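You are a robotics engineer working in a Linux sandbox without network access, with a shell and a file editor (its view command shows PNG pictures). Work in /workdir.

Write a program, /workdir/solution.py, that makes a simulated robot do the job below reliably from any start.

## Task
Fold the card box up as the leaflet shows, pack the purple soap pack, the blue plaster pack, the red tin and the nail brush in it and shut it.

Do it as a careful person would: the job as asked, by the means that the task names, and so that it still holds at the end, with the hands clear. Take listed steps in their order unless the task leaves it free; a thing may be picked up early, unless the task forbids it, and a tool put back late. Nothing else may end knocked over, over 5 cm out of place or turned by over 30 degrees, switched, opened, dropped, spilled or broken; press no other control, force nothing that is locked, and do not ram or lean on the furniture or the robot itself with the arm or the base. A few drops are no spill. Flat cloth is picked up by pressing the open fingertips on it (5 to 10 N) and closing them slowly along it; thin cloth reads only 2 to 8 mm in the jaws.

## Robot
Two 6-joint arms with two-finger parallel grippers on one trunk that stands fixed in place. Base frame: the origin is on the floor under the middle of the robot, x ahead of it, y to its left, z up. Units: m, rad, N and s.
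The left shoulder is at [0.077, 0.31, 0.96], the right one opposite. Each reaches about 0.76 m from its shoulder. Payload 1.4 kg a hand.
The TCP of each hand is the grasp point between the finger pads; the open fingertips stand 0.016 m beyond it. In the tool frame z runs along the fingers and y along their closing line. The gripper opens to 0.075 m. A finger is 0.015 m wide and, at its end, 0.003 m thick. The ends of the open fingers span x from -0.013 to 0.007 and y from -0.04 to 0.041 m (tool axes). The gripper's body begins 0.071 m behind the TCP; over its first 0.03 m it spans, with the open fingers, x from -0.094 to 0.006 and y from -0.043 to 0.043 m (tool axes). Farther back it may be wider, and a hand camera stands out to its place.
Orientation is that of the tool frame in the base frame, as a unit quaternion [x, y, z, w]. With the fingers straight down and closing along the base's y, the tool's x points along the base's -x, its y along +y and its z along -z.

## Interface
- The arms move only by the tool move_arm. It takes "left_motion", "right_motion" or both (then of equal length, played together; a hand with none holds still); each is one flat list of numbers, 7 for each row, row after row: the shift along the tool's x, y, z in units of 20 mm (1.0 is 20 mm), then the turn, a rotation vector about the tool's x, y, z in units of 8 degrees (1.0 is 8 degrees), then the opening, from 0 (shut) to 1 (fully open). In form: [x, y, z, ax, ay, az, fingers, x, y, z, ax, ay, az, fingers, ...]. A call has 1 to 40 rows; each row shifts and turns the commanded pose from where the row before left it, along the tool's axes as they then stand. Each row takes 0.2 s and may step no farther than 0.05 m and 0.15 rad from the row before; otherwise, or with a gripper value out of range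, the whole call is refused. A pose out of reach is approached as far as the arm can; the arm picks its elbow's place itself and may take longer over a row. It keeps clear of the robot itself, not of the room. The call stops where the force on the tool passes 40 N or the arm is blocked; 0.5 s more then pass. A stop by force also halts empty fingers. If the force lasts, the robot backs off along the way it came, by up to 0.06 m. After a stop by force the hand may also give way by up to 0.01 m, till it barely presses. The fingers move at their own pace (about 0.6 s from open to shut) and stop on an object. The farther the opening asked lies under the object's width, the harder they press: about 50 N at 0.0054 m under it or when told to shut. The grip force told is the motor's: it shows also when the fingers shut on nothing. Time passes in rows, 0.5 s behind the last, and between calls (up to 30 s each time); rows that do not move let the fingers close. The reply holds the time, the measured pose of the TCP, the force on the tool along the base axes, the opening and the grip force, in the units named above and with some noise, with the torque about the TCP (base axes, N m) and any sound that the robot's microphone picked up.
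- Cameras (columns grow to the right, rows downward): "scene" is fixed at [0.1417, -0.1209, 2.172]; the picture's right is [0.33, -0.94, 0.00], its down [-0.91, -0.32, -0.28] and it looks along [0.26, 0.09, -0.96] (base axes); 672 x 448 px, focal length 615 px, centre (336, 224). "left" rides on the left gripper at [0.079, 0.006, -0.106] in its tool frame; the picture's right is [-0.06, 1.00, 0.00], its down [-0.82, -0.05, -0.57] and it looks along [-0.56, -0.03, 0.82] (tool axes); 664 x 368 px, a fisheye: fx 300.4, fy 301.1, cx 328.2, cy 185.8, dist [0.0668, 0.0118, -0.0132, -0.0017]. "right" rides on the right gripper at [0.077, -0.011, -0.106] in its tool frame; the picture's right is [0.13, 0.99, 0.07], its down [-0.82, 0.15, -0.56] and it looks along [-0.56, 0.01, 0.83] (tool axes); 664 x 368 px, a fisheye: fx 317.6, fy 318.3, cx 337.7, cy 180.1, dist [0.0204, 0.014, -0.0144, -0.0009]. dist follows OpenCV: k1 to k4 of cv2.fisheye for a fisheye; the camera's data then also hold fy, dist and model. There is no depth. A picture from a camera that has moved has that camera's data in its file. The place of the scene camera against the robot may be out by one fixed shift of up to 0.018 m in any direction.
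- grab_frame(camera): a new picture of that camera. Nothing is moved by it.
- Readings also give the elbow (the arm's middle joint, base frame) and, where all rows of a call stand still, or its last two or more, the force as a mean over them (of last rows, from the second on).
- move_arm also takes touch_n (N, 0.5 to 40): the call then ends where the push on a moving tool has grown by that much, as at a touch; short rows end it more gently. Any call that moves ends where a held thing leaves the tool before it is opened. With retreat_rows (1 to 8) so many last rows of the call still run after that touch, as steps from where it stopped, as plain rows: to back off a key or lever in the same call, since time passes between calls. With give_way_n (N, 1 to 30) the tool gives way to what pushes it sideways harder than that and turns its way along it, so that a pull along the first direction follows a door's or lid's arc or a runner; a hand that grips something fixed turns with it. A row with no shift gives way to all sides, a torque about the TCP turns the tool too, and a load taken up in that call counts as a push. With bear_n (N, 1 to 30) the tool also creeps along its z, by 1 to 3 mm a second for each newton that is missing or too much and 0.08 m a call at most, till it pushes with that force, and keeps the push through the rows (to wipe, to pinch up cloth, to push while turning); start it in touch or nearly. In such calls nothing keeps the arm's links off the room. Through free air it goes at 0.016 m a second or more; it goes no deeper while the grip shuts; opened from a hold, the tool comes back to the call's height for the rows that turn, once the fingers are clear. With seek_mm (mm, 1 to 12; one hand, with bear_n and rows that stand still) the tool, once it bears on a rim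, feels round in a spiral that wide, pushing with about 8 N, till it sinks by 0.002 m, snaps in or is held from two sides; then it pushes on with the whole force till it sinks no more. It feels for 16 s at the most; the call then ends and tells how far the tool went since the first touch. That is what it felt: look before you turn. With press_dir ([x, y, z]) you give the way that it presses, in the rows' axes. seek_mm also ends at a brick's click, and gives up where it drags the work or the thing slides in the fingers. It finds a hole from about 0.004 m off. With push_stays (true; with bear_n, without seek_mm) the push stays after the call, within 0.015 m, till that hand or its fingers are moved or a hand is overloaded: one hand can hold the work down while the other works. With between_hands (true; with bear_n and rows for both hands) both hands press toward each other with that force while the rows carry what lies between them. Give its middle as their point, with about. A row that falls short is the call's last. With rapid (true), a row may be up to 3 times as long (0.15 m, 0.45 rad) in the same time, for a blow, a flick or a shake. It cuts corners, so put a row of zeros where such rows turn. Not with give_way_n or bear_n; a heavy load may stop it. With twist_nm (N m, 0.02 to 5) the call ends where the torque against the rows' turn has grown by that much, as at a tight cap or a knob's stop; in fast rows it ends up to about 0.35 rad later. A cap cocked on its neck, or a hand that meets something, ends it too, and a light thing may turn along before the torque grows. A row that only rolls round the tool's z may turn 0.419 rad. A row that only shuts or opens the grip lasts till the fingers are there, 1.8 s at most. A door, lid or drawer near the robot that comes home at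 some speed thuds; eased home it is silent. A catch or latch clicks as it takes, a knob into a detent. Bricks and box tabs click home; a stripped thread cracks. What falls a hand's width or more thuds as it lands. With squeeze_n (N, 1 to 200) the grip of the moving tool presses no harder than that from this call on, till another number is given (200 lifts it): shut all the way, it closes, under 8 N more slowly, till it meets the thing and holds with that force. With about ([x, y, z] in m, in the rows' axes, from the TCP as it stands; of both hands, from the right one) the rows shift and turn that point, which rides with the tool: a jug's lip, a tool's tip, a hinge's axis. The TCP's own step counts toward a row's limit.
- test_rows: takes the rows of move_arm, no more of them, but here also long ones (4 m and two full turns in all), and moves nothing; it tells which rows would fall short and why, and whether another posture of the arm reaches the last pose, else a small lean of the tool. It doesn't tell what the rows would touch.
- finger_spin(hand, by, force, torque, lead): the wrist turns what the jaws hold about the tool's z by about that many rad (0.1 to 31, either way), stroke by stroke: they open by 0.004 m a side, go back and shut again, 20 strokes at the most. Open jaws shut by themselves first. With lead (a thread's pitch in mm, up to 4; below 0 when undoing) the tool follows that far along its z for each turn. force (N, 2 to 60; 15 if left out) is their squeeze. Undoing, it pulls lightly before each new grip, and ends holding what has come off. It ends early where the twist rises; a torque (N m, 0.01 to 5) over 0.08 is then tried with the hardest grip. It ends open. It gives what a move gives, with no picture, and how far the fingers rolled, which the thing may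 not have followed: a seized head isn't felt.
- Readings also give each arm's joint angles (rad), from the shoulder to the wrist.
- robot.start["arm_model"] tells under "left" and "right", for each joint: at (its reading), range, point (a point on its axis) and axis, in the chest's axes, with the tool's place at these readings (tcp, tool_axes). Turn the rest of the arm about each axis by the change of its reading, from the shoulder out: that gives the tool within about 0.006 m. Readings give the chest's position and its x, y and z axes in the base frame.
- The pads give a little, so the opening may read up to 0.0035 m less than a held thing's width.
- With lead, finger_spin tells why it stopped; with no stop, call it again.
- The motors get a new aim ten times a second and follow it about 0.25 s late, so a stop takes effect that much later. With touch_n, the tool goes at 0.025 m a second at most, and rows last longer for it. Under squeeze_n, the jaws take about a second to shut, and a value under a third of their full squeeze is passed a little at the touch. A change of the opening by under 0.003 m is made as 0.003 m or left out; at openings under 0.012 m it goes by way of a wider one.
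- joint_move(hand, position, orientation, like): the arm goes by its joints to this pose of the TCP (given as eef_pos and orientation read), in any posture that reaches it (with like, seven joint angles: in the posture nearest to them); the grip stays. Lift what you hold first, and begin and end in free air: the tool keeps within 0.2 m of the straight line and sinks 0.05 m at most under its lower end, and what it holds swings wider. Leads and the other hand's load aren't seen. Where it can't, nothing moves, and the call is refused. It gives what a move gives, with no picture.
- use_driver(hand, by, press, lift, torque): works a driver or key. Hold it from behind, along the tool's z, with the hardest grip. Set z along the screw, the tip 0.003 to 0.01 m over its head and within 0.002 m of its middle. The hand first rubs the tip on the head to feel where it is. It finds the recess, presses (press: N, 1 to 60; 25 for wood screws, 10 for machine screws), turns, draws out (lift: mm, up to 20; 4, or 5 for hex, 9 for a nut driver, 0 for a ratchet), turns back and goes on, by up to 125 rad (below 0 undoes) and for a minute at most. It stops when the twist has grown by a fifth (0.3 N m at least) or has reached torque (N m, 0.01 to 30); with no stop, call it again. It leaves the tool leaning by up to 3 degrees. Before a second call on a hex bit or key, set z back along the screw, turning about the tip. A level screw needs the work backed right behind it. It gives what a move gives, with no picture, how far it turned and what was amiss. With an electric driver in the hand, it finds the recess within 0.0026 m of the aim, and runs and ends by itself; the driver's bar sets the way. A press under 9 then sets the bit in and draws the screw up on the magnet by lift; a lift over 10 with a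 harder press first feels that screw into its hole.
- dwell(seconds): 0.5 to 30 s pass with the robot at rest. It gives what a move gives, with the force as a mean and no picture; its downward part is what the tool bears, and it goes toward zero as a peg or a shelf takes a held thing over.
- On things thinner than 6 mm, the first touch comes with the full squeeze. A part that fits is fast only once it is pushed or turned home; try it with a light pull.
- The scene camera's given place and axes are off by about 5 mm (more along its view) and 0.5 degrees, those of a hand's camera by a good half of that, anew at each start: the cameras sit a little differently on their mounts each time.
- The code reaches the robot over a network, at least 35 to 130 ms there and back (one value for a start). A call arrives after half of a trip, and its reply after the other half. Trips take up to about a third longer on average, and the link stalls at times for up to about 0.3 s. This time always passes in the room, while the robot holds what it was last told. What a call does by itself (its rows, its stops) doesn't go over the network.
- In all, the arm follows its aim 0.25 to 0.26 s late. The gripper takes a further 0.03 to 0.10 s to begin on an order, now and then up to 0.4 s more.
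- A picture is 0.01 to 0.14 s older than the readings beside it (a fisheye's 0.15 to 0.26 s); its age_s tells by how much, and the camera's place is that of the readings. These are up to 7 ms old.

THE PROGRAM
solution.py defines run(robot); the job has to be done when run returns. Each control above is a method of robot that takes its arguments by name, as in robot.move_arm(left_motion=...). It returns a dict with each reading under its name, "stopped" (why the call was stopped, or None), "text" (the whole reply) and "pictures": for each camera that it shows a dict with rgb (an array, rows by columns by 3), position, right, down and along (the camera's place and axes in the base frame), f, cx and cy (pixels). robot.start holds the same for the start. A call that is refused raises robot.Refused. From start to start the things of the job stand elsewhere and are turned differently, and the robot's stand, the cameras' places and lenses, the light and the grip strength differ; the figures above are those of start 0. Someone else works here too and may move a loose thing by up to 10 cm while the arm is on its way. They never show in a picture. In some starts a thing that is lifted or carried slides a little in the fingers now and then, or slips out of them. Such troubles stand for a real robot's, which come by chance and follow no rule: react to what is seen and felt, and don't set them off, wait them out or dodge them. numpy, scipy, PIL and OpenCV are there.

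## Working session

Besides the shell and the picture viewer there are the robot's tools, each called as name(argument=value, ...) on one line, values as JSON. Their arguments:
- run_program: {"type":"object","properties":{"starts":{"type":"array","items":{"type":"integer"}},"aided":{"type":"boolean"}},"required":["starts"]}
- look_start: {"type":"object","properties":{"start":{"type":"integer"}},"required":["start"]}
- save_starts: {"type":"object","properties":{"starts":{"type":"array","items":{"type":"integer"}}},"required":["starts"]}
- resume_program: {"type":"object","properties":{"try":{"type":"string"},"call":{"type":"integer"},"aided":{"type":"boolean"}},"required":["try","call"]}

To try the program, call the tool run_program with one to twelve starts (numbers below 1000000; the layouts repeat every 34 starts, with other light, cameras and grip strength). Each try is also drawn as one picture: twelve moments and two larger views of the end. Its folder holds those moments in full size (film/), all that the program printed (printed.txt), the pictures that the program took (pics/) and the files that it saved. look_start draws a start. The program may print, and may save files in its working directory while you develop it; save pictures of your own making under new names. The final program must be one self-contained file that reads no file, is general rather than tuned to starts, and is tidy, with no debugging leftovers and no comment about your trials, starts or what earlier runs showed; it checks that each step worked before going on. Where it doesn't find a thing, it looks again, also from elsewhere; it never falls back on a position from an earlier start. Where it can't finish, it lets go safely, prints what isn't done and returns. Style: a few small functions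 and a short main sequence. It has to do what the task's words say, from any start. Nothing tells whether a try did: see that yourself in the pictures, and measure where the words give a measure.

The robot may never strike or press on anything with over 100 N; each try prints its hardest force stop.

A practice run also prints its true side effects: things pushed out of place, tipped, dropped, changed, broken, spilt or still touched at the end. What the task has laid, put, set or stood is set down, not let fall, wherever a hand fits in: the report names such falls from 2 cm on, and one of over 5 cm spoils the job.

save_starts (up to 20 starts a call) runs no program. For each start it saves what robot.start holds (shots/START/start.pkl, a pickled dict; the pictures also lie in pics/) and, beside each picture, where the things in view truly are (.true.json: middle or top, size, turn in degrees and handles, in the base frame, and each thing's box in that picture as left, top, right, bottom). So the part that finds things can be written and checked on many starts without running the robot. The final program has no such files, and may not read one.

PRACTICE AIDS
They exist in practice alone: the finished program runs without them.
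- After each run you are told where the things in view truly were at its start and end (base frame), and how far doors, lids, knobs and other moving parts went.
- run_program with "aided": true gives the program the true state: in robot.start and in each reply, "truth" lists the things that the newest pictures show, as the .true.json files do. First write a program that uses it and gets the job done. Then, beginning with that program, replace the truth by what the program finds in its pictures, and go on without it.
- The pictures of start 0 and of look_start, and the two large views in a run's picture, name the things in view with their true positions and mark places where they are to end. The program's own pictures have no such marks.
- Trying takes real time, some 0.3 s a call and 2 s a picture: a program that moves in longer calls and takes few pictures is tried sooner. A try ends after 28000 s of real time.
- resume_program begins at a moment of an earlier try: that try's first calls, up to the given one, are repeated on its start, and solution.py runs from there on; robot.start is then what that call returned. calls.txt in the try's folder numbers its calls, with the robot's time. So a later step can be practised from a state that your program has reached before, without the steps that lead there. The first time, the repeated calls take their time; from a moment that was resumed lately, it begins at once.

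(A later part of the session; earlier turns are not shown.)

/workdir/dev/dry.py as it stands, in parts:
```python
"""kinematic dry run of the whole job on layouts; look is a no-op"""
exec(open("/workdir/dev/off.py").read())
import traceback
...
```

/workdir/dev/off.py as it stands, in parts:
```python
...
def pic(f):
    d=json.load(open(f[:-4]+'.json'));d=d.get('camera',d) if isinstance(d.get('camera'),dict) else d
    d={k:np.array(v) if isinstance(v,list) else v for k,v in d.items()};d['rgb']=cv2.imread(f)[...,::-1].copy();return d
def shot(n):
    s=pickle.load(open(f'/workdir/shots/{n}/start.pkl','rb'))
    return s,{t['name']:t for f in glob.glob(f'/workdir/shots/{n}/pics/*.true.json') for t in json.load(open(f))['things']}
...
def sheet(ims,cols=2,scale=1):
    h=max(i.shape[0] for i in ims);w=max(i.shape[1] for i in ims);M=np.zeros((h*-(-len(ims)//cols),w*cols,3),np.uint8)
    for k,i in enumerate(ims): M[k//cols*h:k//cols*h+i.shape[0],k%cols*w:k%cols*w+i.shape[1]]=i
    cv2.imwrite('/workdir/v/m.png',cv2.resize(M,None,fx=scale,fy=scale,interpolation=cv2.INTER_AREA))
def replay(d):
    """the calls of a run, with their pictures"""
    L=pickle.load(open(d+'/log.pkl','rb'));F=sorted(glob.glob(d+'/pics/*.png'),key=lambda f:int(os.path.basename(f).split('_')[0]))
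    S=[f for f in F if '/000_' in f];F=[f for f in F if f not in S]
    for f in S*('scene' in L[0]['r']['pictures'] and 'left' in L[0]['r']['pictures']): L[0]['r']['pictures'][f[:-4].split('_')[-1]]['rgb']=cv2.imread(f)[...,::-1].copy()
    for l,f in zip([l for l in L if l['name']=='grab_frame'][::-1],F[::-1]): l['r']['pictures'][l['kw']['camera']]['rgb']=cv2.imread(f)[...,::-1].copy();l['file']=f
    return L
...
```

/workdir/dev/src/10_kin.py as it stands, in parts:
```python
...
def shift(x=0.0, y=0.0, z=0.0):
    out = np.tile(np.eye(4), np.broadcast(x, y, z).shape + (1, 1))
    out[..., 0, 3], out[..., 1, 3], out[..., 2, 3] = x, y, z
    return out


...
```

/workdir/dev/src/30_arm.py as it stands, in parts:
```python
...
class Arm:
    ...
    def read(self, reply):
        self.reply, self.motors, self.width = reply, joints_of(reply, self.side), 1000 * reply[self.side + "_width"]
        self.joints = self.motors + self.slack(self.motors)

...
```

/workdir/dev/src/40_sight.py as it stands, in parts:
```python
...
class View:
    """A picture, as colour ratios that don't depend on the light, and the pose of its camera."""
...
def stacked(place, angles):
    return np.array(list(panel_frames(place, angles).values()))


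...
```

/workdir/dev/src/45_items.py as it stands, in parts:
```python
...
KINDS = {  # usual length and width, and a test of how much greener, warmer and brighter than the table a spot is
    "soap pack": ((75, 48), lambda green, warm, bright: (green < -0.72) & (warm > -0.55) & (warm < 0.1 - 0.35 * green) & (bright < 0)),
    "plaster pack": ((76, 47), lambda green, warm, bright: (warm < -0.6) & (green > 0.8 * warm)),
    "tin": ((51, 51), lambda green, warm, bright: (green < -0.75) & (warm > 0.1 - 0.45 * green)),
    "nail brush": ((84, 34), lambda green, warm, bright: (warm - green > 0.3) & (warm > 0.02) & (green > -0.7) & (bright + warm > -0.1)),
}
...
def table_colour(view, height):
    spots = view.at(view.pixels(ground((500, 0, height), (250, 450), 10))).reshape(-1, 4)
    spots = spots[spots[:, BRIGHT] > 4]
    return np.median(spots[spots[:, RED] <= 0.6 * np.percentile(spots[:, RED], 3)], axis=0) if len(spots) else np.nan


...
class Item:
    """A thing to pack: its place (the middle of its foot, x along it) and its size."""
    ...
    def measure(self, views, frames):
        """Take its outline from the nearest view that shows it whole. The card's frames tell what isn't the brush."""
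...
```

run_program(starts=[231,232,220,222,226,208])

```text
start 231: the program ran to its end; ended at 2019 s after 848 calls; force stops 0; side effects: none; picture: runs/100_start231/film.png
truly, at the start (base frame, m): card box middle [0.389, 0.079, 0.736], turned 159.0 degrees; purple soap pack middle [0.46, 0.356, 0.745], turned 124.0 degrees; card box inside top [0.389, 0.077, 0.737], turned 159.0 degrees; blue plaster pack middle [0.342, -0.326, 0.744], turned -70.0 degrees; red tin middle [0.376, 0.419, 0.744], turned -141.0 degrees; nail brush middle [0.581, -0.341, 0.746], turned -64.0 degrees; card box right front ear middle [0.314, 0.222, 0.736], turned to -0.0 degrees (shut 90.0, open 0.0); card box front wall middle [0.428, 0.179, 0.736], turned to -0.0 degrees (shut 90.0, open 0.0); card box wall top middle [0.438, 0.206, 0.736], turned to -0.0 degrees (shut 90.0, open 0.0); card box right side middle [0.275, 0.122, 0.736], turned to -0.0 degrees (shut 90.0, open 0.0); card box inner wall middle [0.448, 0.232, 0.736], turned to -0.0 degrees (shut 90.0, open 0.0); card box lid middle [0.315, -0.117, 0.736], turned to -0.0 degrees (shut 90.0, open 0.0); card box lid flap middle [0.28, -0.208, 0.736], turned to 0.0 degrees (shut 90.0, open 0.0); card box right lid wing middle [0.209, -0.08, 0.736], turned to 0.0 degrees (shut 90.0, open 0.0); card box back wall middle [0.351, -0.022, 0.736], turned to -0.0 degrees (shut 90.0, open 0.0); card box left lid wing middle [0.418, -0.16, 0.736], turned to 0.0 degrees (shut 90.0, open 0.0)
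truly, at the end (base frame, m): card box inside top [0.428, 0.041, 0.737], turned 166.0 degrees; card box wall top middle [0.448, 0.119, 0.787], turned to 81.5 degrees (shut 90.0, open 0.0)
truly, parts that move: card box right front ear turns from 90 (shut) to 0 (open) degrees: -0 at the start, -28.4 to 141 on the way, 89.6 at the end; card box front wall turns from 90 (shut) to 0 (open) degrees: -0 at the start, -0 to 89.9 on the way, 89.5 at the end; card box wall top turns from 90 (shut) to 0 (open) degrees: -0 at the start, -0 to 96.4 on the way, 81.5 at the end; card box right side turns from 90 (shut) to 0 (open) degrees: -0 at the start, -0 to 146.9 on the way, 91.1 at the end; card box inner wall turns from 90 (shut) to 0 (open) degrees: -0 at the start, -0 to 109.2 on the way, 97.6 at the end; card box lid turns from 90 (shut) to 0 (open) degrees: -0 at the start, -1.8 to 94.7 on the way, 94.7 at the end; card box lid flap turns from 90 (shut) to 0 (open) degrees: 0 at the start, 0 to 104 on the way, 85 at the end; card box right lid wing turns from 90 (shut) to 0 (open) degrees: 0 at the start, 0 to 172 on the way, 102.9 at the end
fold ('side', -1): the soap pack is not in the hand
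fold ('side', -1): the fingers lost the card's edge

start 232: the program ran to its end; ended at 1958 s after 868 calls; force stops 0; side effects: none; picture: runs/100_start232/film.png
truly, at the start (base frame, m): card box middle [0.412, -0.09, 0.742], turned -4.0 degrees; purple soap pack middle [0.359, 0.285, 0.751], turned -89.0 degrees; card box inside top [0.412, -0.088, 0.743], turned -4.0 degrees; blue plaster pack middle [0.523, 0.372, 0.751], turned 98.0 degrees; red tin middle [0.59, -0.441, 0.751], turned 118.0 degrees; nail brush middle [0.236, -0.354, 0.752], turned -95.0 degrees; card box left lid wing middle [0.317, 0.131, 0.742], turned to 0.0 degrees (shut 90.0, open 0.0); card box front wall middle [0.404, -0.197, 0.742], turned to -0.0 degrees (shut 90.0, open 0.0); card box left back ear middle [0.299, 0.026, 0.742], turned to 0.0 degrees (shut 90.0, open 0.0); card box wall top middle [0.402, -0.225, 0.742], turned to -0.0 degrees (shut 90.0, open 0.0); card box left front ear middle [0.282, -0.187, 0.742], turned to -0.0 degrees (shut 90.0, open 0.0); card box inner wall middle [0.4, -0.254, 0.742], turned to -0.0 degrees (shut 90.0, open 0.0); card box lid middle [0.428, 0.119, 0.742], turned to 0.0 degrees (shut 90.0, open 0.0); card box back wall middle [0.42, 0.017, 0.742], turned to -0.0 degrees (shut 90.0, open 0.0); card box left side middle [0.29, -0.08, 0.742], turned to 0.0 degrees (shut 90.0, open 0.0); card box lid flap middle [0.436, 0.216, 0.742], turned to 0.0 degrees (shut 90.0, open 0.0)
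truly, at the end (base frame, m): card box inside top [0.407, -0.025, 0.743], turned 9.0 degrees; card box wall top middle [0.42, -0.104, 0.794], turned to 79.3 degrees (shut 90.0, open 0.0); card box front wall middle [0.421, -0.107, 0.768], turned to 89.6 degrees (shut 90.0, open 0.0)
truly, parts that move: card box left lid wing turns from 90 (shut) to 0 (open) degrees: 0 at the start, 0 to 172 on the way, 103.1 at the end; card box front wall turns from 90 (shut) to 0 (open) degrees: -0 at the start, -0 to 90 on the way, 89.6 at the end; card box left back ear turns from 90 (shut) to 0 (open) degrees: 0 at the start, -27.8 to 150.3 on the way, 90.1 at the end; card box wall top turns from 90 (shut) to 0 (open) degrees: -0 at the start, -0 to 104.5 on the way, 79.3 at the end; card box left front ear turns from 90 (shut) to 0 (open) degrees: -0 at the start, -27.8 to 144.2 on the way, 89.6 at the end; card box inner wall turns from 90 (shut) to 0 (open) degrees: -0 at the start, -0 to 115.7 on the way, 99.7 at the end; card box lid turns from 90 (shut) to 0 (open) degrees: 0 at the start, -1.3 to 94.7 on the way, 94.7 at the end; card box back wall turns from 90 (shut) to 0 (open) degrees: -0 at the start, -1.8 to 90.5 on the way, 87.7 at the end
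pack the nail brush: the nail brush is not in the hand
pack the nail brush: the nail brush is not in the hand
pack the nail brush: the nail brush isn't where it was

start 220: the program ran to its end; ended at 1932 s after 816 calls; force stops 0; side effects: none; picture: runs/100_start220/film.png
truly, at the start (base frame, m): card box middle [0.412, -0.129, 0.742], turned 1.0 degrees; purple soap pack middle [0.484, 0.269, 0.752], turned 66.0 degrees; card box inside top [0.412, -0.127, 0.744], turned 1.0 degrees; blue plaster pack middle [0.373, -0.433, 0.75], turned -16.0 degrees; red tin middle [0.596, 0.329, 0.75], turned -70.0 degrees; nail brush middle [0.553, -0.408, 0.752], turned 9.0 degrees; card box left lid wing middle [0.297, 0.082, 0.742], turned to 0.0 degrees (shut 90.0, open 0.0); card box lid middle [0.409, 0.08, 0.742], turned to 0.0 degrees (shut 90.0, open 0.0); card box left front ear middle [0.291, -0.238, 0.742], turned to -0.0 degrees (shut 90.0, open 0.0); card box left back ear middle [0.289, -0.024, 0.742], turned to 0.0 degrees (shut 90.0, open 0.0); card box lid flap middle [0.408, 0.178, 0.742], turned to 0.0 degrees (shut 90.0, open 0.0); card box front wall middle [0.413, -0.236, 0.742], turned to -0.0 degrees (shut 90.0, open 0.0); card box left side middle [0.29, -0.131, 0.742], turned to 0.0 degrees (shut 90.0, open 0.0); card box wall top middle [0.414, -0.265, 0.742], turned to -0.0 degrees (shut 90.0, open 0.0); card box back wall middle [0.411, -0.022, 0.742], turned to -0.0 degrees (shut 90.0, open 0.0); card box inner wall middle [0.414, -0.294, 0.742], turned to -0.0 degrees (shut 90.0, open 0.0)
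truly, at the end (base frame, m): card box wall top middle [0.444, -0.146, 0.794], turned to 80.1 degrees (shut 90.0, open 0.0); card box front wall middle [0.444, -0.149, 0.768], turned to 89.5 degrees (shut 90.0, open 0.0); card box inner wall middle [0.445, -0.142, 0.77], turned to 98.9 degrees (shut 90.0, open 0.0); card box lid flap middle [0.445, -0.137, 0.766], turned to 85.1 degrees (shut 90.0, open 0.0)
truly, parts that move: card box left lid wing turns from 90 (shut) to 0 (open) degrees: 0 at the start, 0 to 158.4 on the way, 94.9 at the end; card box lid turns from 90 (shut) to 0 (open) degrees: 0 at the start, -2.2 to 94.7 on the way, 94.7 at the end; card box left front ear turns from 90 (shut) to 0 (open) degrees: -0 at the start, -30.9 to 150.1 on the way, 89.6 at the end; card box left back ear turns from 90 (shut) to 0 (open) degrees: 0 at the start, -30.9 to 153 on the way, 89.6 at the end; card box lid flap turns from 90 (shut) to 0 (open) degrees: 0 at the start, 0 to 104.2 on the way, 85.1 at the end; card box front wall turns from 90 (shut) to 0 (open) degrees: -0 at the start, -0 to 89.9 on the way, 89.5 at the end; card box left side turns from 90 (shut) to 0 (open) degrees: 0 at the start, 0 to 147.4 on the way, 91.3 at the end; card box wall top turns from 90 (shut) to 0 (open) degrees: -0 at the start, -0 to 88.3 on the way, 80.1 at the end
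pack the tin: the tin is not in the hand

start 222: the program ran to its end; ended at 1858 s after 806 calls; force stops 0; side effects: none; picture: runs/100_start222/film.png
truly, at the start (base frame, m): card box middle [0.501, -0.159, 0.734], turned -5.0 degrees; purple soap pack middle [0.468, -0.43, 0.744], turned -42.0 degrees; card box inside top [0.501, -0.157, 0.735], turned -5.0 degrees; blue plaster pack middle [0.639, 0.281, 0.743], turned 79.0 degrees; red tin middle [0.528, -0.502, 0.742], turned -31.0 degrees; nail brush middle [0.523, 0.247, 0.743], turned 52.0 degrees; card box left lid wing middle [0.407, 0.062, 0.734], turned to 0.0 degrees (shut 90.0, open 0.0); card box left back ear middle [0.388, -0.042, 0.734], turned to 0.0 degrees (shut 90.0, open 0.0); card box left side middle [0.379, -0.149, 0.734], turned to 0.0 degrees (shut 90.0, open 0.0); card box lid middle [0.518, 0.05, 0.734], turned to 0.0 degrees (shut 90.0, open 0.0); card box back wall middle [0.51, -0.052, 0.734], turned to -0.0 degrees (shut 90.0, open 0.0); card box lid flap middle [0.526, 0.147, 0.734], turned to 0.0 degrees (shut 90.0, open 0.0); card box left front ear middle [0.37, -0.256, 0.734], turned to -0.0 degrees (shut 90.0, open 0.0); card box inner wall middle [0.487, -0.323, 0.734], turned to -0.0 degrees (shut 90.0, open 0.0); card box wall top middle [0.489, -0.295, 0.734], turned to -0.0 degrees (shut 90.0, open 0.0); card box front wall middle [0.492, -0.266, 0.734], turned to -0.0 degrees (shut 90.0, open 0.0)
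truly, at the end (base frame, m): card box middle [0.421, -0.054, 0.734], turned 2.0 degrees; card box inside top [0.421, -0.053, 0.735], turned 2.0 degrees; card box wall top middle [0.424, -0.133, 0.785], turned to 80.3 degrees (shut 90.0, open 0.0); card box front wall middle [0.424, -0.136, 0.759], turned to 89.5 degrees (shut 90.0, open 0.0); card box inner wall middle [0.424, -0.129, 0.761], turned to 98.7 degrees (shut 90.0, open 0.0); card box lid flap middle [0.424, -0.124, 0.757], turned to 85.1 degrees (shut 90.0, open 0.0)
truly, parts that move: card box left lid wing turns from 90 (shut) to 0 (open) degrees: 0 at the start, 0 to 159.5 on the way, 95.6 at the end; card box left back ear turns from 90 (shut) to 0 (open) degrees: 0 at the start, -20.5 to 152.3 on the way, 90.1 at the end; card box left side turns from 90 (shut) to 0 (open) degrees: 0 at the start, 0 to 143.5 on the way, 90.8 at the end; card box lid turns from 90 (shut) to 0 (open) degrees: 0 at the start, -2.3 to 94.7 on the way, 94.7 at the end; card box back wall turns from 90 (shut) to 0 (open) degrees: -0 at the start, -1.7 to 90.5 on the way, 87.7 at the end; card box lid flap turns from 90 (shut) to 0 (open) degrees: 0 at the start, 0 to 102.2 on the way, 85.1 at the end; card box left front ear turns from 90 (shut) to 0 (open) degrees: -0 at the start, -20.6 to 148.1 on the way, 89.6 at the end; card box inner wall turns from 90 (shut) to 0 (open) degrees: -0 at the start, -0 to 108.8 on the way, 98.7 at the end
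fold ('side', 1): the fingers lost the card's edge

start 226: the program ran to its end; ended at 2162 s after 951 calls; force stops 0; side effects: none; picture: runs/100_start226/film.png
truly, at the start (base frame, m): card box middle [0.462, -0.11, 0.74], turned -22.0 degrees; purple soap pack middle [0.492, 0.368, 0.749], turned 115.0 degrees; card box inside top [0.462, -0.108, 0.741], turned -22.0 degrees; blue plaster pack middle [0.296, 0.278, 0.749], turned -137.0 degrees; red tin middle [0.344, -0.404, 0.749], turned 123.0 degrees; nail brush middle [0.462, -0.39, 0.75], turned -161.0 degrees; card box left front ear middle [0.308, -0.163, 0.74], turned to -0.0 degrees (shut 90.0, open 0.0); card box front wall middle [0.421, -0.209, 0.74], turned to -0.0 degrees (shut 90.0, open 0.0); card box wall top middle [0.41, -0.236, 0.74], turned to -0.0 degrees (shut 90.0, open 0.0); card box inner wall middle [0.399, -0.262, 0.74], turned to -0.0 degrees (shut 90.0, open 0.0); card box left side middle [0.349, -0.063, 0.74], turned to 0.0 degrees (shut 90.0, open 0.0); card box right front ear middle [0.533, -0.256, 0.74], turned to -0.0 degrees (shut 90.0, open 0.0); card box left back ear middle [0.39, 0.035, 0.74], turned to 0.0 degrees (shut 90.0, open 0.0); card box right side middle [0.575, -0.156, 0.74], turned to 0.0 degrees (shut 90.0, open 0.0); card box back wall middle [0.503, -0.011, 0.74], turned to -0.0 degrees (shut 90.0, open 0.0); card box left lid wing middle [0.44, 0.129, 0.74], turned to 0.0 degrees (shut 90.0, open 0.0)
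truly, at the end (base frame, m): card box inside top [0.43, -0.061, 0.741], turned 12.0 degrees; card box wall top middle [0.446, -0.139, 0.791], turned to 80.7 degrees (shut 90.0, open 0.0); card box front wall middle [0.446, -0.143, 0.765], turned to 89.5 degrees (shut 90.0, open 0.0); card box inner wall middle [0.445, -0.136, 0.767], turned to 98.4 degrees (shut 90.0, open 0.0)
truly, parts that move: card box left front ear turns from 90 (shut) to 0 (open) degrees: -0 at the start, -30.5 to 148.5 on the way, 89.6 at the end; card box front wall turns from 90 (shut) to 0 (open) degrees: -0 at the start, -0 to 89.9 on the way, 89.5 at the end; card box wall top turns from 90 (shut) to 0 (open) degrees: -0 at the start, -0 to 100.5 on the way, 80.7 at the end; card box inner wall turns from 90 (shut) to 0 (open) degrees: -0 at the start, -0.3 to 108.8 on the way, 98.4 at the end; card box left side turns from 90 (shut) to 0 (open) degrees: 0 at the start, 0 to 147.3 on the way, 90.1 at the end; card box right front ear turns from 90 (shut) to 0 (open) degrees: -0 at the start, -6.7 to 142.3 on the way, 89.6 at the end; card box left back ear turns from 90 (shut) to 0 (open) degrees: 0 at the start, -30.4 to 154.9 on the way, 89.5 at the end; card box right side turns from 90 (shut) to 0 (open) degrees: 0 at the start, 0 to 139.2 on the way, 88.7 at the end
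pack the tin: the tin isn't where it was
pack the tin: the tin isn't where it was
pack the tin: the tin isn't where it was
pack the tin: the tin isn't where it was
pack the tin: the tin isn't where it was

start 208: the program ran to its end; ended at 1893 s after 808 calls; force stops 0; side effects: none; picture: runs/100_start208/film.png
truly, at the start (base frame, m): card box middle [0.398, -0.034, 0.735], turned 19.0 degrees; purple soap pack middle [0.394, 0.331, 0.743], turned 96.0 degrees; card box inside top [0.398, -0.032, 0.736], turned 19.0 degrees; blue plaster pack middle [0.492, -0.51, 0.743], turned 177.0 degrees; red tin middle [0.263, -0.288, 0.743], turned -118.0 degrees; nail brush middle [0.545, 0.278, 0.745], turned 91.0 degrees; card box back wall middle [0.363, 0.068, 0.735], turned to -0.0 degrees (shut 90.0, open 0.0); card box lid middle [0.33, 0.164, 0.735], turned to 0.0 degrees (shut 90.0, open 0.0); card box left back ear middle [0.248, 0.028, 0.735], turned to 0.0 degrees (shut 90.0, open 0.0); card box left lid wing middle [0.223, 0.131, 0.735], turned to 0.0 degrees (shut 90.0, open 0.0); card box left front ear middle [0.318, -0.175, 0.735], turned to -0.0 degrees (shut 90.0, open 0.0); card box left side middle [0.283, -0.073, 0.735], turned to 0.0 degrees (shut 90.0, open 0.0); card box right back ear middle [0.479, 0.107, 0.735], turned to 0.0 degrees (shut 90.0, open 0.0); card box right lid wing middle [0.434, 0.204, 0.735], turned to 0.0 degrees (shut 90.0, open 0.0); card box front wall middle [0.433, -0.135, 0.735], turned to -0.0 degrees (shut 90.0, open 0.0); card box lid flap middle [0.298, 0.256, 0.735], turned to 0.0 degrees (shut 90.0, open 0.0)
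truly, at the end (base frame, m): card box wall top middle [0.425, -0.14, 0.786], turned to 81.1 degrees (shut 90.0, open 0.0); card box front wall middle [0.426, -0.143, 0.76], turned to 89.5 degrees (shut 90.0, open 0.0); card box inner wall middle [0.425, -0.136, 0.762], turned to 98.0 degrees (shut 90.0, open 0.0)
truly, parts that move: card box back wall turns from 90 (shut) to 0 (open) degrees: -0 at the start, -1.7 to 90.6 on the way, 87.7 at the end; card box lid turns from 90 (shut) to 0 (open) degrees: 0 at the start, -2.5 to 94.7 on the way, 94.7 at the end; card box left back ear turns from 90 (shut) to 0 (open) degrees: 0 at the start, -31 to 150.9 on the way, 93 at the end; card box left lid wing turns from 90 (shut) to 0 (open) degrees: 0 at the start, 0 to 154.3 on the way, 92.4 at the end; card box left front ear turns from 90 (shut) to 0 (open) degrees: -0 at the start, -31 to 141.9 on the way, 89.6 at the end; card box left side turns from 90 (shut) to 0 (open) degrees: 0 at the start, 0 to 147.5 on the way, 90.6 at the end; card box right back ear turns from 90 (shut) to 0 (open) degrees: 0 at the start, -6.3 to 159 on the way, 93.4 at the end; card box right lid wing turns from 90 (shut) to 0 (open) degrees: 0 at the start, 0 to 172 on the way, 103.4 at the end
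fold ('side', 1): the fingers lost the card's edge
pack the soap pack: the soap pack is not in the hand
```

```bash
cd /workdir/dev; head -5 ../runs/100_start226/calls.txt | cut -c1-200; tail -3 ../runs/100_start226/calls.txt | cut -c1-200; ls ../runs/100_start226/film; cat > fin.py <<'E'
"""fin.py RUN: for each start the packed box before shutting (hand view while bracing + scene) and the last scene view"""
exec(open('/workdir/dev/off.py').read())
ims=[]
def score(im):
    b,g,r=np.moveaxis(im.astype(int),-1,0)
    return ((r>2.2*g)&(r>2.2*b)&(r>60)),((b>1.6*r)&(b>1.15*g)&(b>50))
for d in sorted(glob.glob(f'/workdir/runs/{sys.argv[1]}*')):
    F=sorted(glob.glob(d+'/pics/*.png'),key=lambda f:int(os.path.basename(f).split('_')[0]))
    best=None
    for f in F[-21:]:
        im=cv2.imread(f);R,B=score(im)
        if R.sum()>30 and B.sum()>30:
            cr,cb=np.median(np.argwhere(R),0),np.median(np.argwhere(B),0);s=min(R.sum(),B.sum())
            k=int(os.path.basename(f).split('_')[0])
            if best is None or s>0.3*best[0]: best=(s,im,(cr+cb)/2,k,max(R.sum(),B.sum()))
    row=[]
    if best:
        h=int(max(60,3.2*best[4]**.5));row.append(cv2.resize(cv2.getRectSubPix(best[1],(2*h,2*h),tuple(best[2][::-1])),(300,300)))
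    else: row.append(np.zeros((300,300,3),np.uint8))
    row.append(cv2.resize(cv2.imread([f for f in F if 'scene' in f][-1]),(450,300)))
    im=np.hstack(row);cv2.putText(im,d.split('start')[-1],(5,22),0,.7,(255,255,255),2);ims.append(im)
sheet(ims,2)
E
./py fin.py 100
```

```text
1 4.0 s move_arm
2 8.0 s move_arm
3 8.8 s joint_move
4 9.6 s joint_move
5 10.7 s dwell
949 2162.0 s grab_frame
950 2162.1 s grab_frame
951 2162.2 s grab_frame
00_0s.png
01_644s.png
02_1079s.png
03_1308s.png
04_1501s.png
05_1628s.png
06_1779s.png
07_1846s.png
08_1929s.png
09_1978s.png
10_2065s.png
11_2162s.png
```

View /workdir/v/m.png

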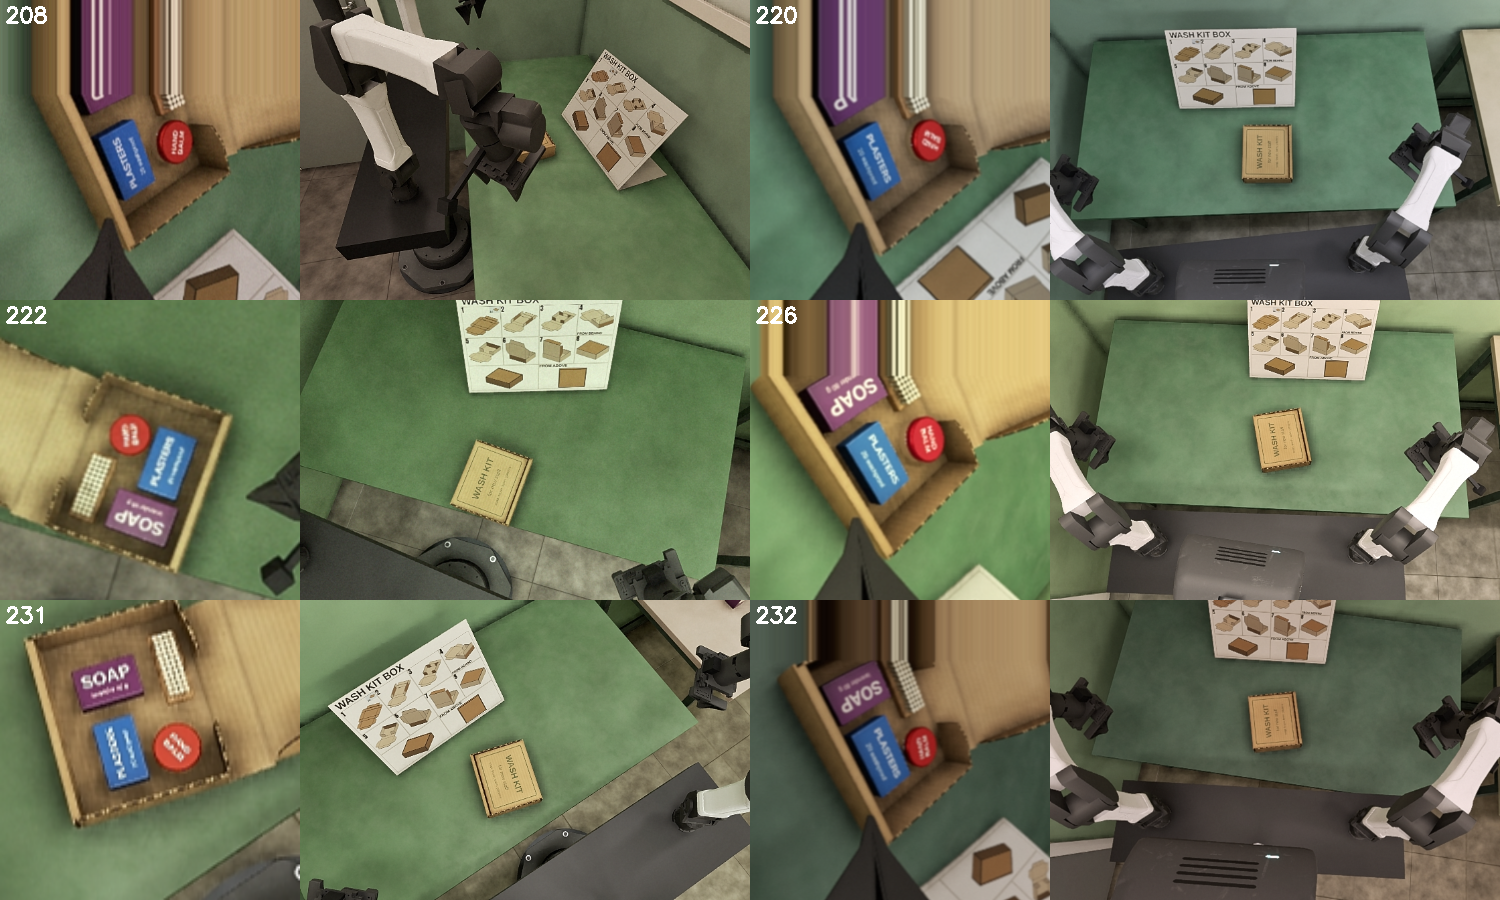

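View /workdir/runs/100_start226/film.png

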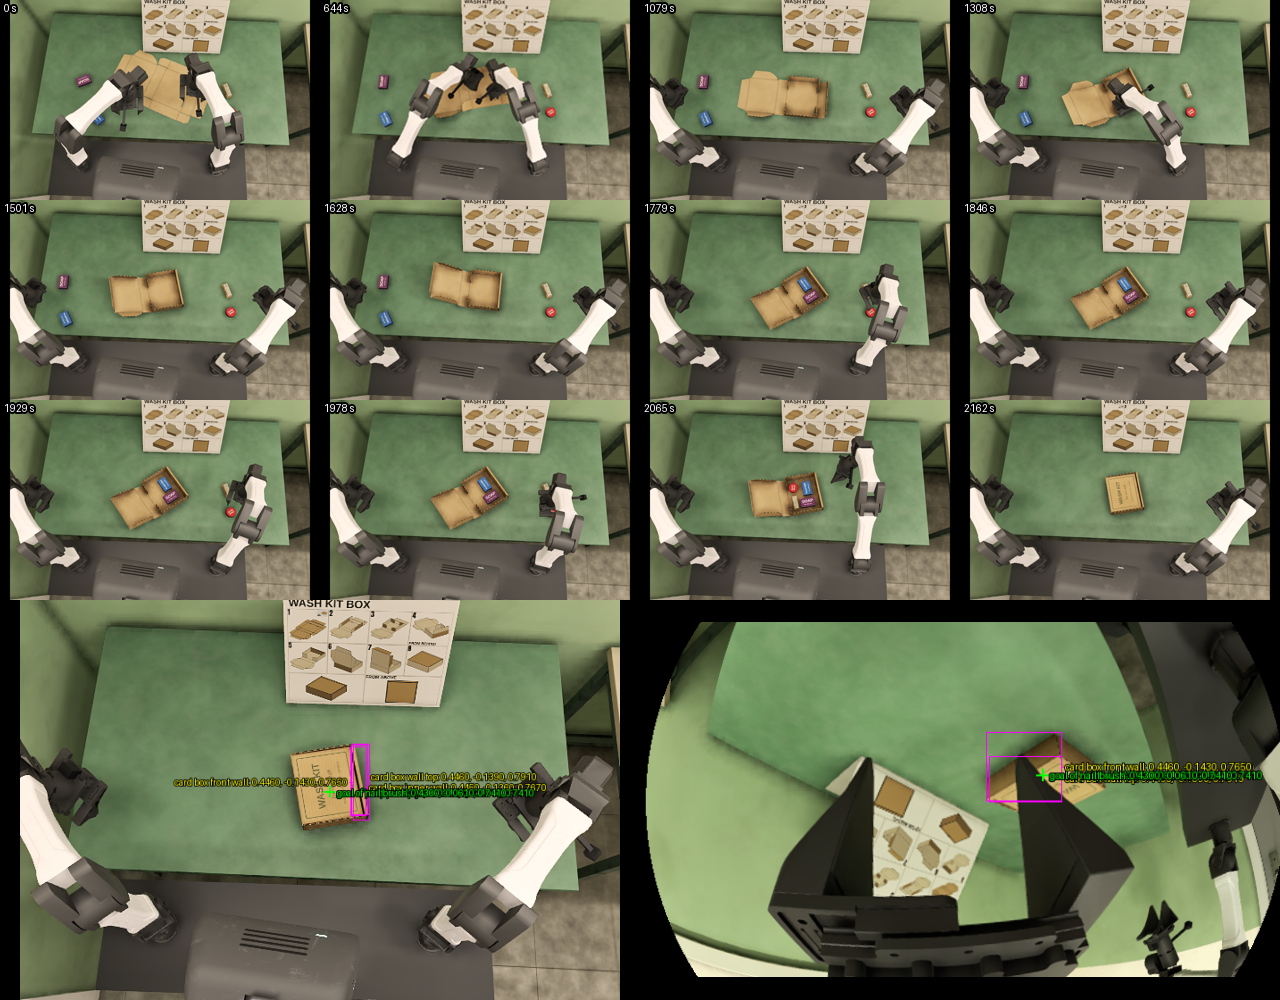

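```bash
cd /workdir/dev; cat > /tmp/v.py <<'E'
exec(open('/workdir/dev/off.py').read())
d='/workdir/runs/100_start226'
F=sorted(glob.glob(d+'/pics/*right.png'),key=lambda f:int(os.path.basename(f).split('_')[0]))
ims=[]
for f in F[-60:]:
    im=cv2.imread(f);b,g,r=np.moveaxis(im.astype(int),-1,0)
    if ((r>2.2*g)&(r>2.2*b)&(r>60)).sum()>1500:
        v=View(pic(f));t=np.moveaxis(v.layers-table_colour(v,740),-1,0)[:3];m=KINDS['tin'][1](*t)
        it=Item('tin');it.place=shift(344,-404,740);print(f[-14:],it.measure([v],stacked(shift(0,0,0),{})),it.size,table_colour(v,740))
        ims+=[im,np.uint8(np.dstack([m*255]*3))]
sheet(ims[:2]+ims[-8:],4,0.6)
E
./py /tmp/v.py
```

```text
/770_right.png False [51 51] [  0.7   0.2   5.  -32.7]
/799_right.png False [51 51] [  0.7   0.2   5.  -35.8]
/828_right.png False [51 51] [  0.7   0.2   5.  -35.6]
/857_right.png False [51 51] [  0.7   0.2   5.1 -35.1]
/886_right.png False [51 51] [  0.7   0.2   5.  -35.1]
/915_right.png False [51 51] [  0.7   0.2   4.9 -31.7]
/941_right.png False [51 51] [  0.7   0.2   5.  -33.5]
```

View /workdir/v/m.png

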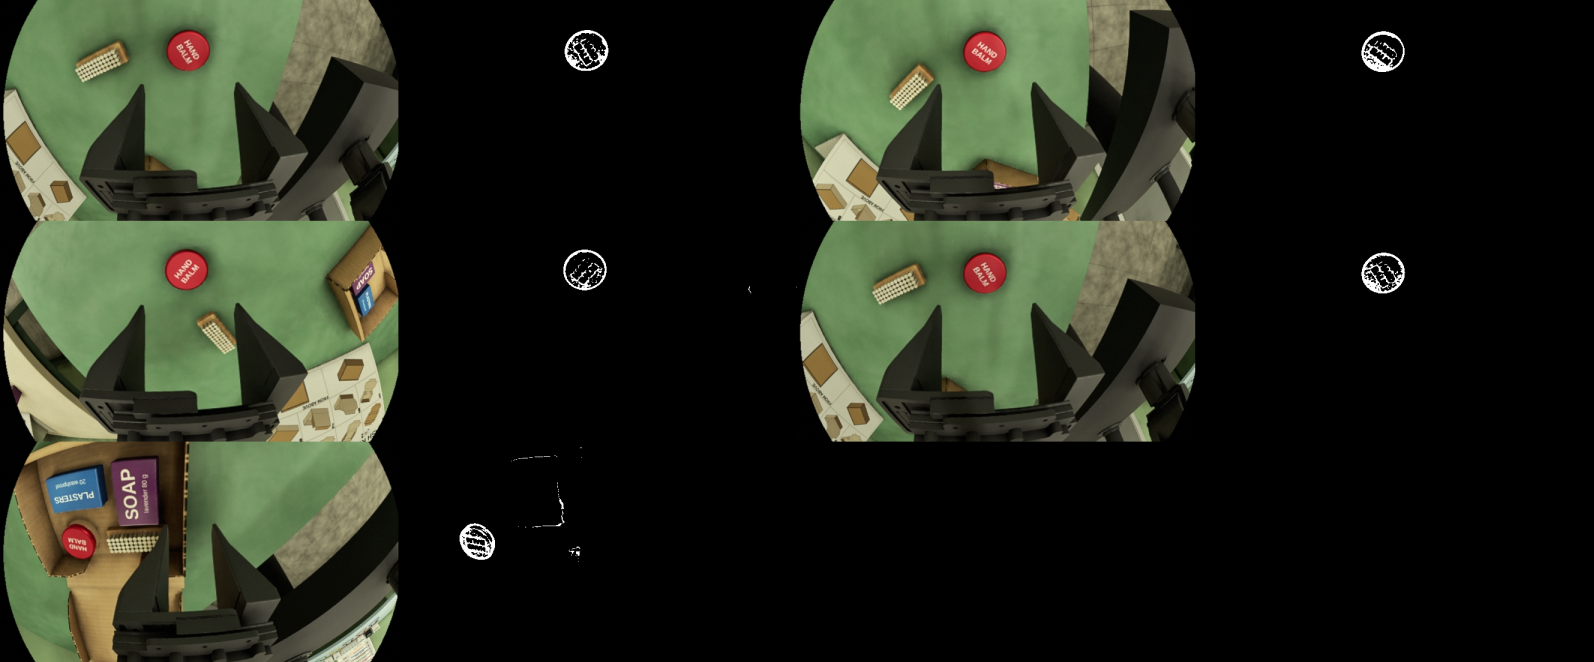

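save_starts(starts=[340,341,342,343,344,345,346,347,348,349,350,351,352,353,354,355,356,357,358,359])

```text
shots/340: start.pkl, pics/000_scene.true.json, pics/000_right.true.json, pics/000_left.true.json
shots/341: start.pkl, pics/000_scene.true.json, pics/000_right.true.json, pics/000_left.true.json
shots/342: start.pkl, pics/000_scene.true.json, pics/000_right.true.json, pics/000_left.true.json
shots/343: start.pkl, pics/000_scene.true.json, pics/000_right.true.json, pics/000_left.true.json
shots/344: start.pkl, pics/000_scene.true.json, pics/000_right.true.json, pics/000_left.true.json
shots/345: start.pkl, pics/000_scene.true.json, pics/000_right.true.json, pics/000_left.true.json
shots/346: start.pkl, pics/000_scene.true.json, pics/000_right.true.json, pics/000_left.true.json
shots/347: start.pkl, pics/000_scene.true.json, pics/000_right.true.json, pics/000_left.true.json
shots/348: start.pkl, pics/000_scene.true.json, pics/000_right.true.json, pics/000_left.true.json
shots/349: start.pkl, pics/000_scene.true.json, pics/000_right.true.json, pics/000_left.true.json
shots/350: start.pkl, pics/000_scene.true.json, pics/000_right.true.json, pics/000_left.true.json
shots/351: start.pkl, pics/000_scene.true.json, pics/000_right.true.json, pics/000_left.true.json
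shots/352: start.pkl, pics/000_scene.true.json, pics/000_right.true.json, pics/000_left.true.json
shots/353: start.pkl, pics/000_scene.true.json, pics/000_right.true.json, pics/000_left.true.json
shots/354: start.pkl, pics/000_scene.true.json, pics/000_right.true.json, pics/000_left.true.json
shots/355: start.pkl, pics/000_scene.true.json, pics/000_right.true.json, pics/000_left.true.json
shots/356: start.pkl, pics/000_scene.true.json, pics/000_right.true.json, pics/000_left.true.json
shots/357: start.pkl, pics/000_scene.true.json, pics/000_right.true.json, pics/000_left.true.json
shots/358: start.pkl, pics/000_scene.true.json, pics/000_right.true.json, pics/000_left.true.json
shots/359: start.pkl, pics/000_scene.true.json, pics/000_right.true.json, pics/000_left.true.json
```

save_starts(starts=[360,361,362,363,364,365,366,367,368,369,370,371,372,373,374,375,376,377,378,379])

```text
shots/360: start.pkl, pics/000_scene.true.json, pics/000_right.true.json, pics/000_left.true.json
shots/361: start.pkl, pics/000_scene.true.json, pics/000_right.true.json, pics/000_left.true.json
shots/362: start.pkl, pics/000_scene.true.json, pics/000_right.true.json, pics/000_left.true.json
shots/363: start.pkl, pics/000_scene.true.json, pics/000_right.true.json, pics/000_left.true.json
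shots/364: start.pkl, pics/000_scene.true.json, pics/000_right.true.json, pics/000_left.true.json
shots/365: start.pkl, pics/000_scene.true.json, pics/000_right.true.json, pics/000_left.true.json
shots/366: start.pkl, pics/000_scene.true.json, pics/000_right.true.json, pics/000_left.true.json
shots/367: start.pkl, pics/000_scene.true.json, pics/000_right.true.json, pics/000_left.true.json
shots/368: start.pkl, pics/000_scene.true.json, pics/000_right.true.json, pics/000_left.true.json
shots/369: start.pkl, pics/000_scene.true.json, pics/000_right.true.json, pics/000_left.true.json
shots/370: start.pkl, pics/000_scene.true.json, pics/000_right.true.json, pics/000_left.true.json
shots/371: start.pkl, pics/000_scene.true.json, pics/000_right.true.json, pics/000_left.true.json
shots/372: start.pkl, pics/000_scene.true.json, pics/000_right.true.json, pics/000_left.true.json
shots/373: start.pkl, pics/000_scene.true.json, pics/000_right.true.json, pics/000_left.true.json
shots/374: start.pkl, pics/000_scene.true.json, pics/000_right.true.json, pics/000_left.true.json
shots/375: start.pkl, pics/000_scene.true.json, pics/000_right.true.json, pics/000_left.true.json
shots/376: start.pkl, pics/000_scene.true.json, pics/000_right.true.json, pics/000_left.true.json
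shots/377: start.pkl, pics/000_scene.true.json, pics/000_right.true.json, pics/000_left.true.json
shots/378: start.pkl, pics/000_scene.true.json, pics/000_right.true.json, pics/000_left.true.json
shots/379: start.pkl, pics/000_scene.true.json, pics/000_right.true.json, pics/000_left.true.json
```

save_starts(starts=[380,381,382,383,384,385,386,387,388,389,390,391,392,393,394,395,396,397,398,226])

```text
shots/380: start.pkl, pics/000_scene.true.json, pics/000_right.true.json, pics/000_left.true.json
shots/381: start.pkl, pics/000_scene.true.json, pics/000_right.true.json, pics/000_left.true.json
shots/382: start.pkl, pics/000_scene.true.json, pics/000_right.true.json, pics/000_left.true.json
shots/383: start.pkl, pics/000_scene.true.json, pics/000_right.true.json, pics/000_left.true.json
shots/384: start.pkl, pics/000_scene.true.json, pics/000_right.true.json, pics/000_left.true.json
shots/385: start.pkl, pics/000_scene.true.json, pics/000_right.true.json, pics/000_left.true.json
shots/386: start.pkl, pics/000_scene.true.json, pics/000_right.true.json, pics/000_left.true.json
shots/387: start.pkl, pics/000_scene.true.json, pics/000_right.true.json, pics/000_left.true.json
shots/388: start.pkl, pics/000_scene.true.json, pics/000_right.true.json, pics/000_left.true.json
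shots/389: start.pkl, pics/000_scene.true.json, pics/000_right.true.json, pics/000_left.true.json
shots/390: start.pkl, pics/000_scene.true.json, pics/000_right.true.json, pics/000_left.true.json
shots/391: start.pkl, pics/000_scene.true.json, pics/000_right.true.json, pics/000_left.true.json
shots/392: start.pkl, pics/000_scene.true.json, pics/000_right.true.json, pics/000_left.true.json
shots/393: start.pkl, pics/000_scene.true.json, pics/000_right.true.json, pics/000_left.true.json
shots/394: start.pkl, pics/000_scene.true.json, pics/000_right.true.json, pics/000_left.true.json
shots/395: start.pkl, pics/000_scene.true.json, pics/000_right.true.json, pics/000_left.true.json
shots/396: start.pkl, pics/000_scene.true.json, pics/000_right.true.json, pics/000_left.true.json
shots/397: start.pkl, pics/000_scene.true.json, pics/000_right.true.json, pics/000_left.true.json
shots/398: start.pkl, pics/000_scene.true.json, pics/000_right.true.json, pics/000_left.true.json
shots/226: start.pkl, pics/000_scene.true.json, pics/000_right.true.json, pics/000_left.true.json
```

```bash
cd /workdir/dev; cat > /tmp/col.py <<'E'
exec(open('/workdir/dev/off.py').read())
NM={'purple soap pack':'soap pack','blue plaster pack':'plaster pack','red tin':'tin','nail brush':'nail brush'}
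R=[]
for d in glob.glob('/workdir/shots/*'):
    n=int(d.split('/')[-1]);s,T=shot(n);z=1000*T['card box']['centre'][2]
    for cam,p in s['pictures'].items():
        v=View(p);tc=table_colour(v,z)
        if np.isnan(tc).any(): continue
        for t in json.load(open(f'{d}/pics/000_{cam}.true.json'))['things']:
            if t['name'] not in NM and t['name']!='card box': continue
            l,tp,r,b=[int(x) for x in t[[k for k in t if 'box' in k][0]]]
            px=(v.layers[max(tp,0):b+1,max(l,0):r+1]-tc).reshape(-1,4);nm=NM.get(t['name'],'card')
            ab=px+tc
            if len(px)<60: continue
            if nm in('tin','soap pack'): k=-px[:,0]
            elif nm=='plaster pack': k=-px[:,1]
            else: k=px[:,3]
            m=(k>np.percentile(k,70));R.append((nm,n,cam,np.median(px[m],0),np.median(ab[m],0),tc,px))
pickle.dump(R,open('/tmp/col.pkl','wb'))
C={'soap pack':(200,0,160),'plaster pack':(255,100,0),'tin':(0,0,255),'nail brush':(0,180,180),'card':(60,110,150)}
ims=[]
for j in (3,4):
    im=np.full((800,700,3),255,np.uint8);P=lambda g,w:(int(560+g*150),int(420-w*150))
    for g in range(-3,2): cv2.line(im,P(g,-3),P(g,3),(200,200,200) if g else (0,0,0));cv2.line(im,P(-4,g+1),P(2,g+1),(200,200,200) if g+1 else (0,0,0))
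    if j==3:
        cv2.line(im,P(-.75,.1+.45*.75),P(-4,.1+.45*4),(0,0,255));cv2.line(im,P(-.72,.1+.35*.72),P(-4,.1+.35*4),C['soap pack']);cv2.line(im,P(-.72,-.55),P(-4,-.55),C['soap pack']);cv2.line(im,P(-.72,-.55),P(-.72,2),C['soap pack']);cv2.line(im,P(-.48,-.6),P(-2.4,-3),C['plaster pack']);cv2.line(im,P(-.48,-.6),P(1,-.6),C['plaster pack'])
    for r in R:
        cv2.circle(im,P(*r[j][:2]),3,C[r[0]],-1 if r[2]=='scene' else 1)
        if j==4: cv2.circle(im,P(*r[5][:2]),1,(0,160,0),-1)
    ims.append(im)
sheet(ims,2)
E
./py /tmp/col.py
```

```text
Traceback (most recent call last):
  File "/tmp/col.py", line 11, in <module>
    l,tp,r,b=[int(x) for x in t[[k for k in t if 'box' in k][0]]]
                                ~~~~~~~~~~~~~~~~~~~~~~~~~~~~^^^
IndexError: list index out of range
```

View /workdir/v/m.png

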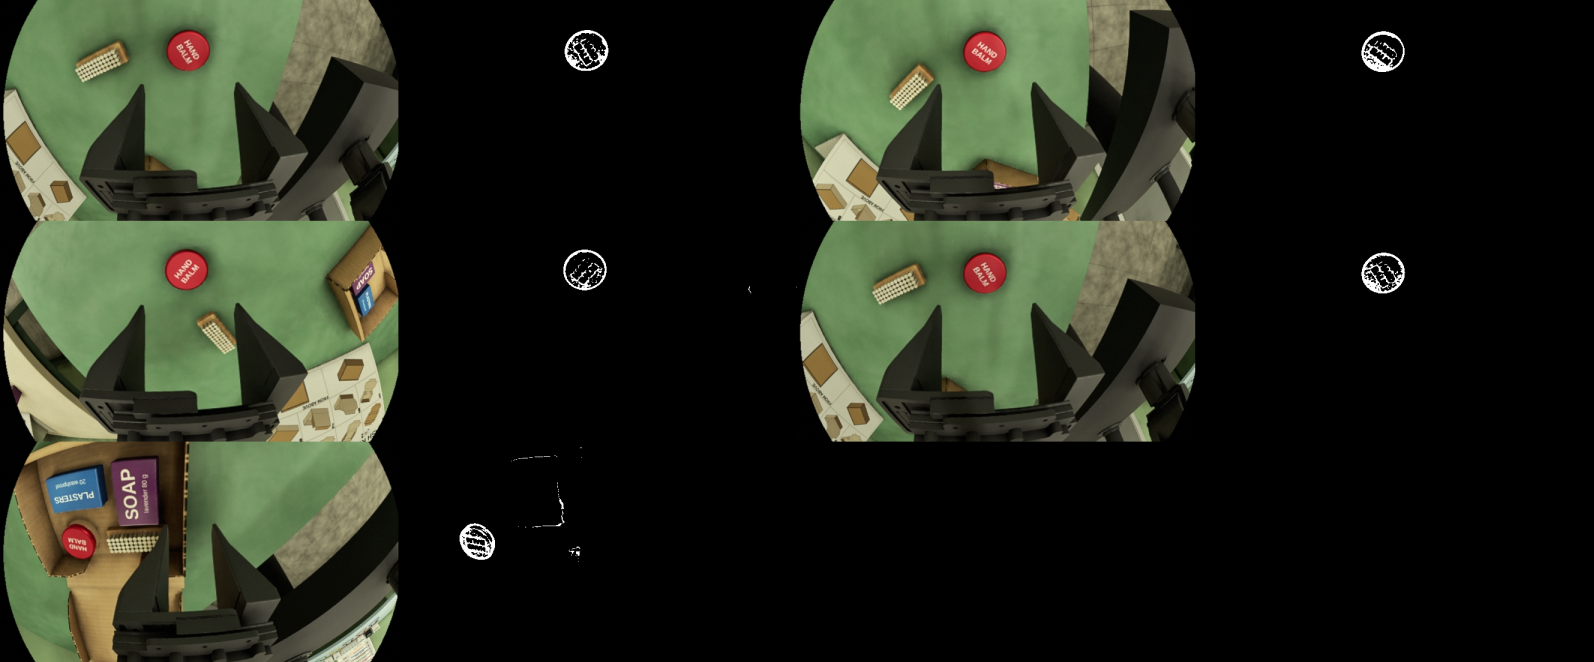

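```bash
cd /workdir/dev; ./py -c "
import json;d=json.load(open('/workdir/shots/340/pics/000_scene.true.json'));print({k:str(v)[:260] for k,v in d.items()})"
```

```text
{'time_s': '0.0', 'things': "[{'name': 'card box', 'centre': [0.513, -0.048, 0.739], 'size': [0.193, 0.163, 0.003], 'yaw': 149.0, 'tilt': 0, 'foot_top_z': [0.737, 0.74], 'box': [316, 193, 401, 270]}, {'name': 'purple soap pack', 'centre': [0.472, 0.4, 0.749], 'size': [0.071, 0.045, 0.023]"}
```

```bash
cd /workdir/dev; sed -i "s/if t\['name'\] not in NM and t\['name'\]!='card box': continue/if t['name'] not in NM and t['name']!='card box' or 'box' not in t: continue/" /tmp/col.py; ./py /tmp/col.py
```

```text
(no output)
```

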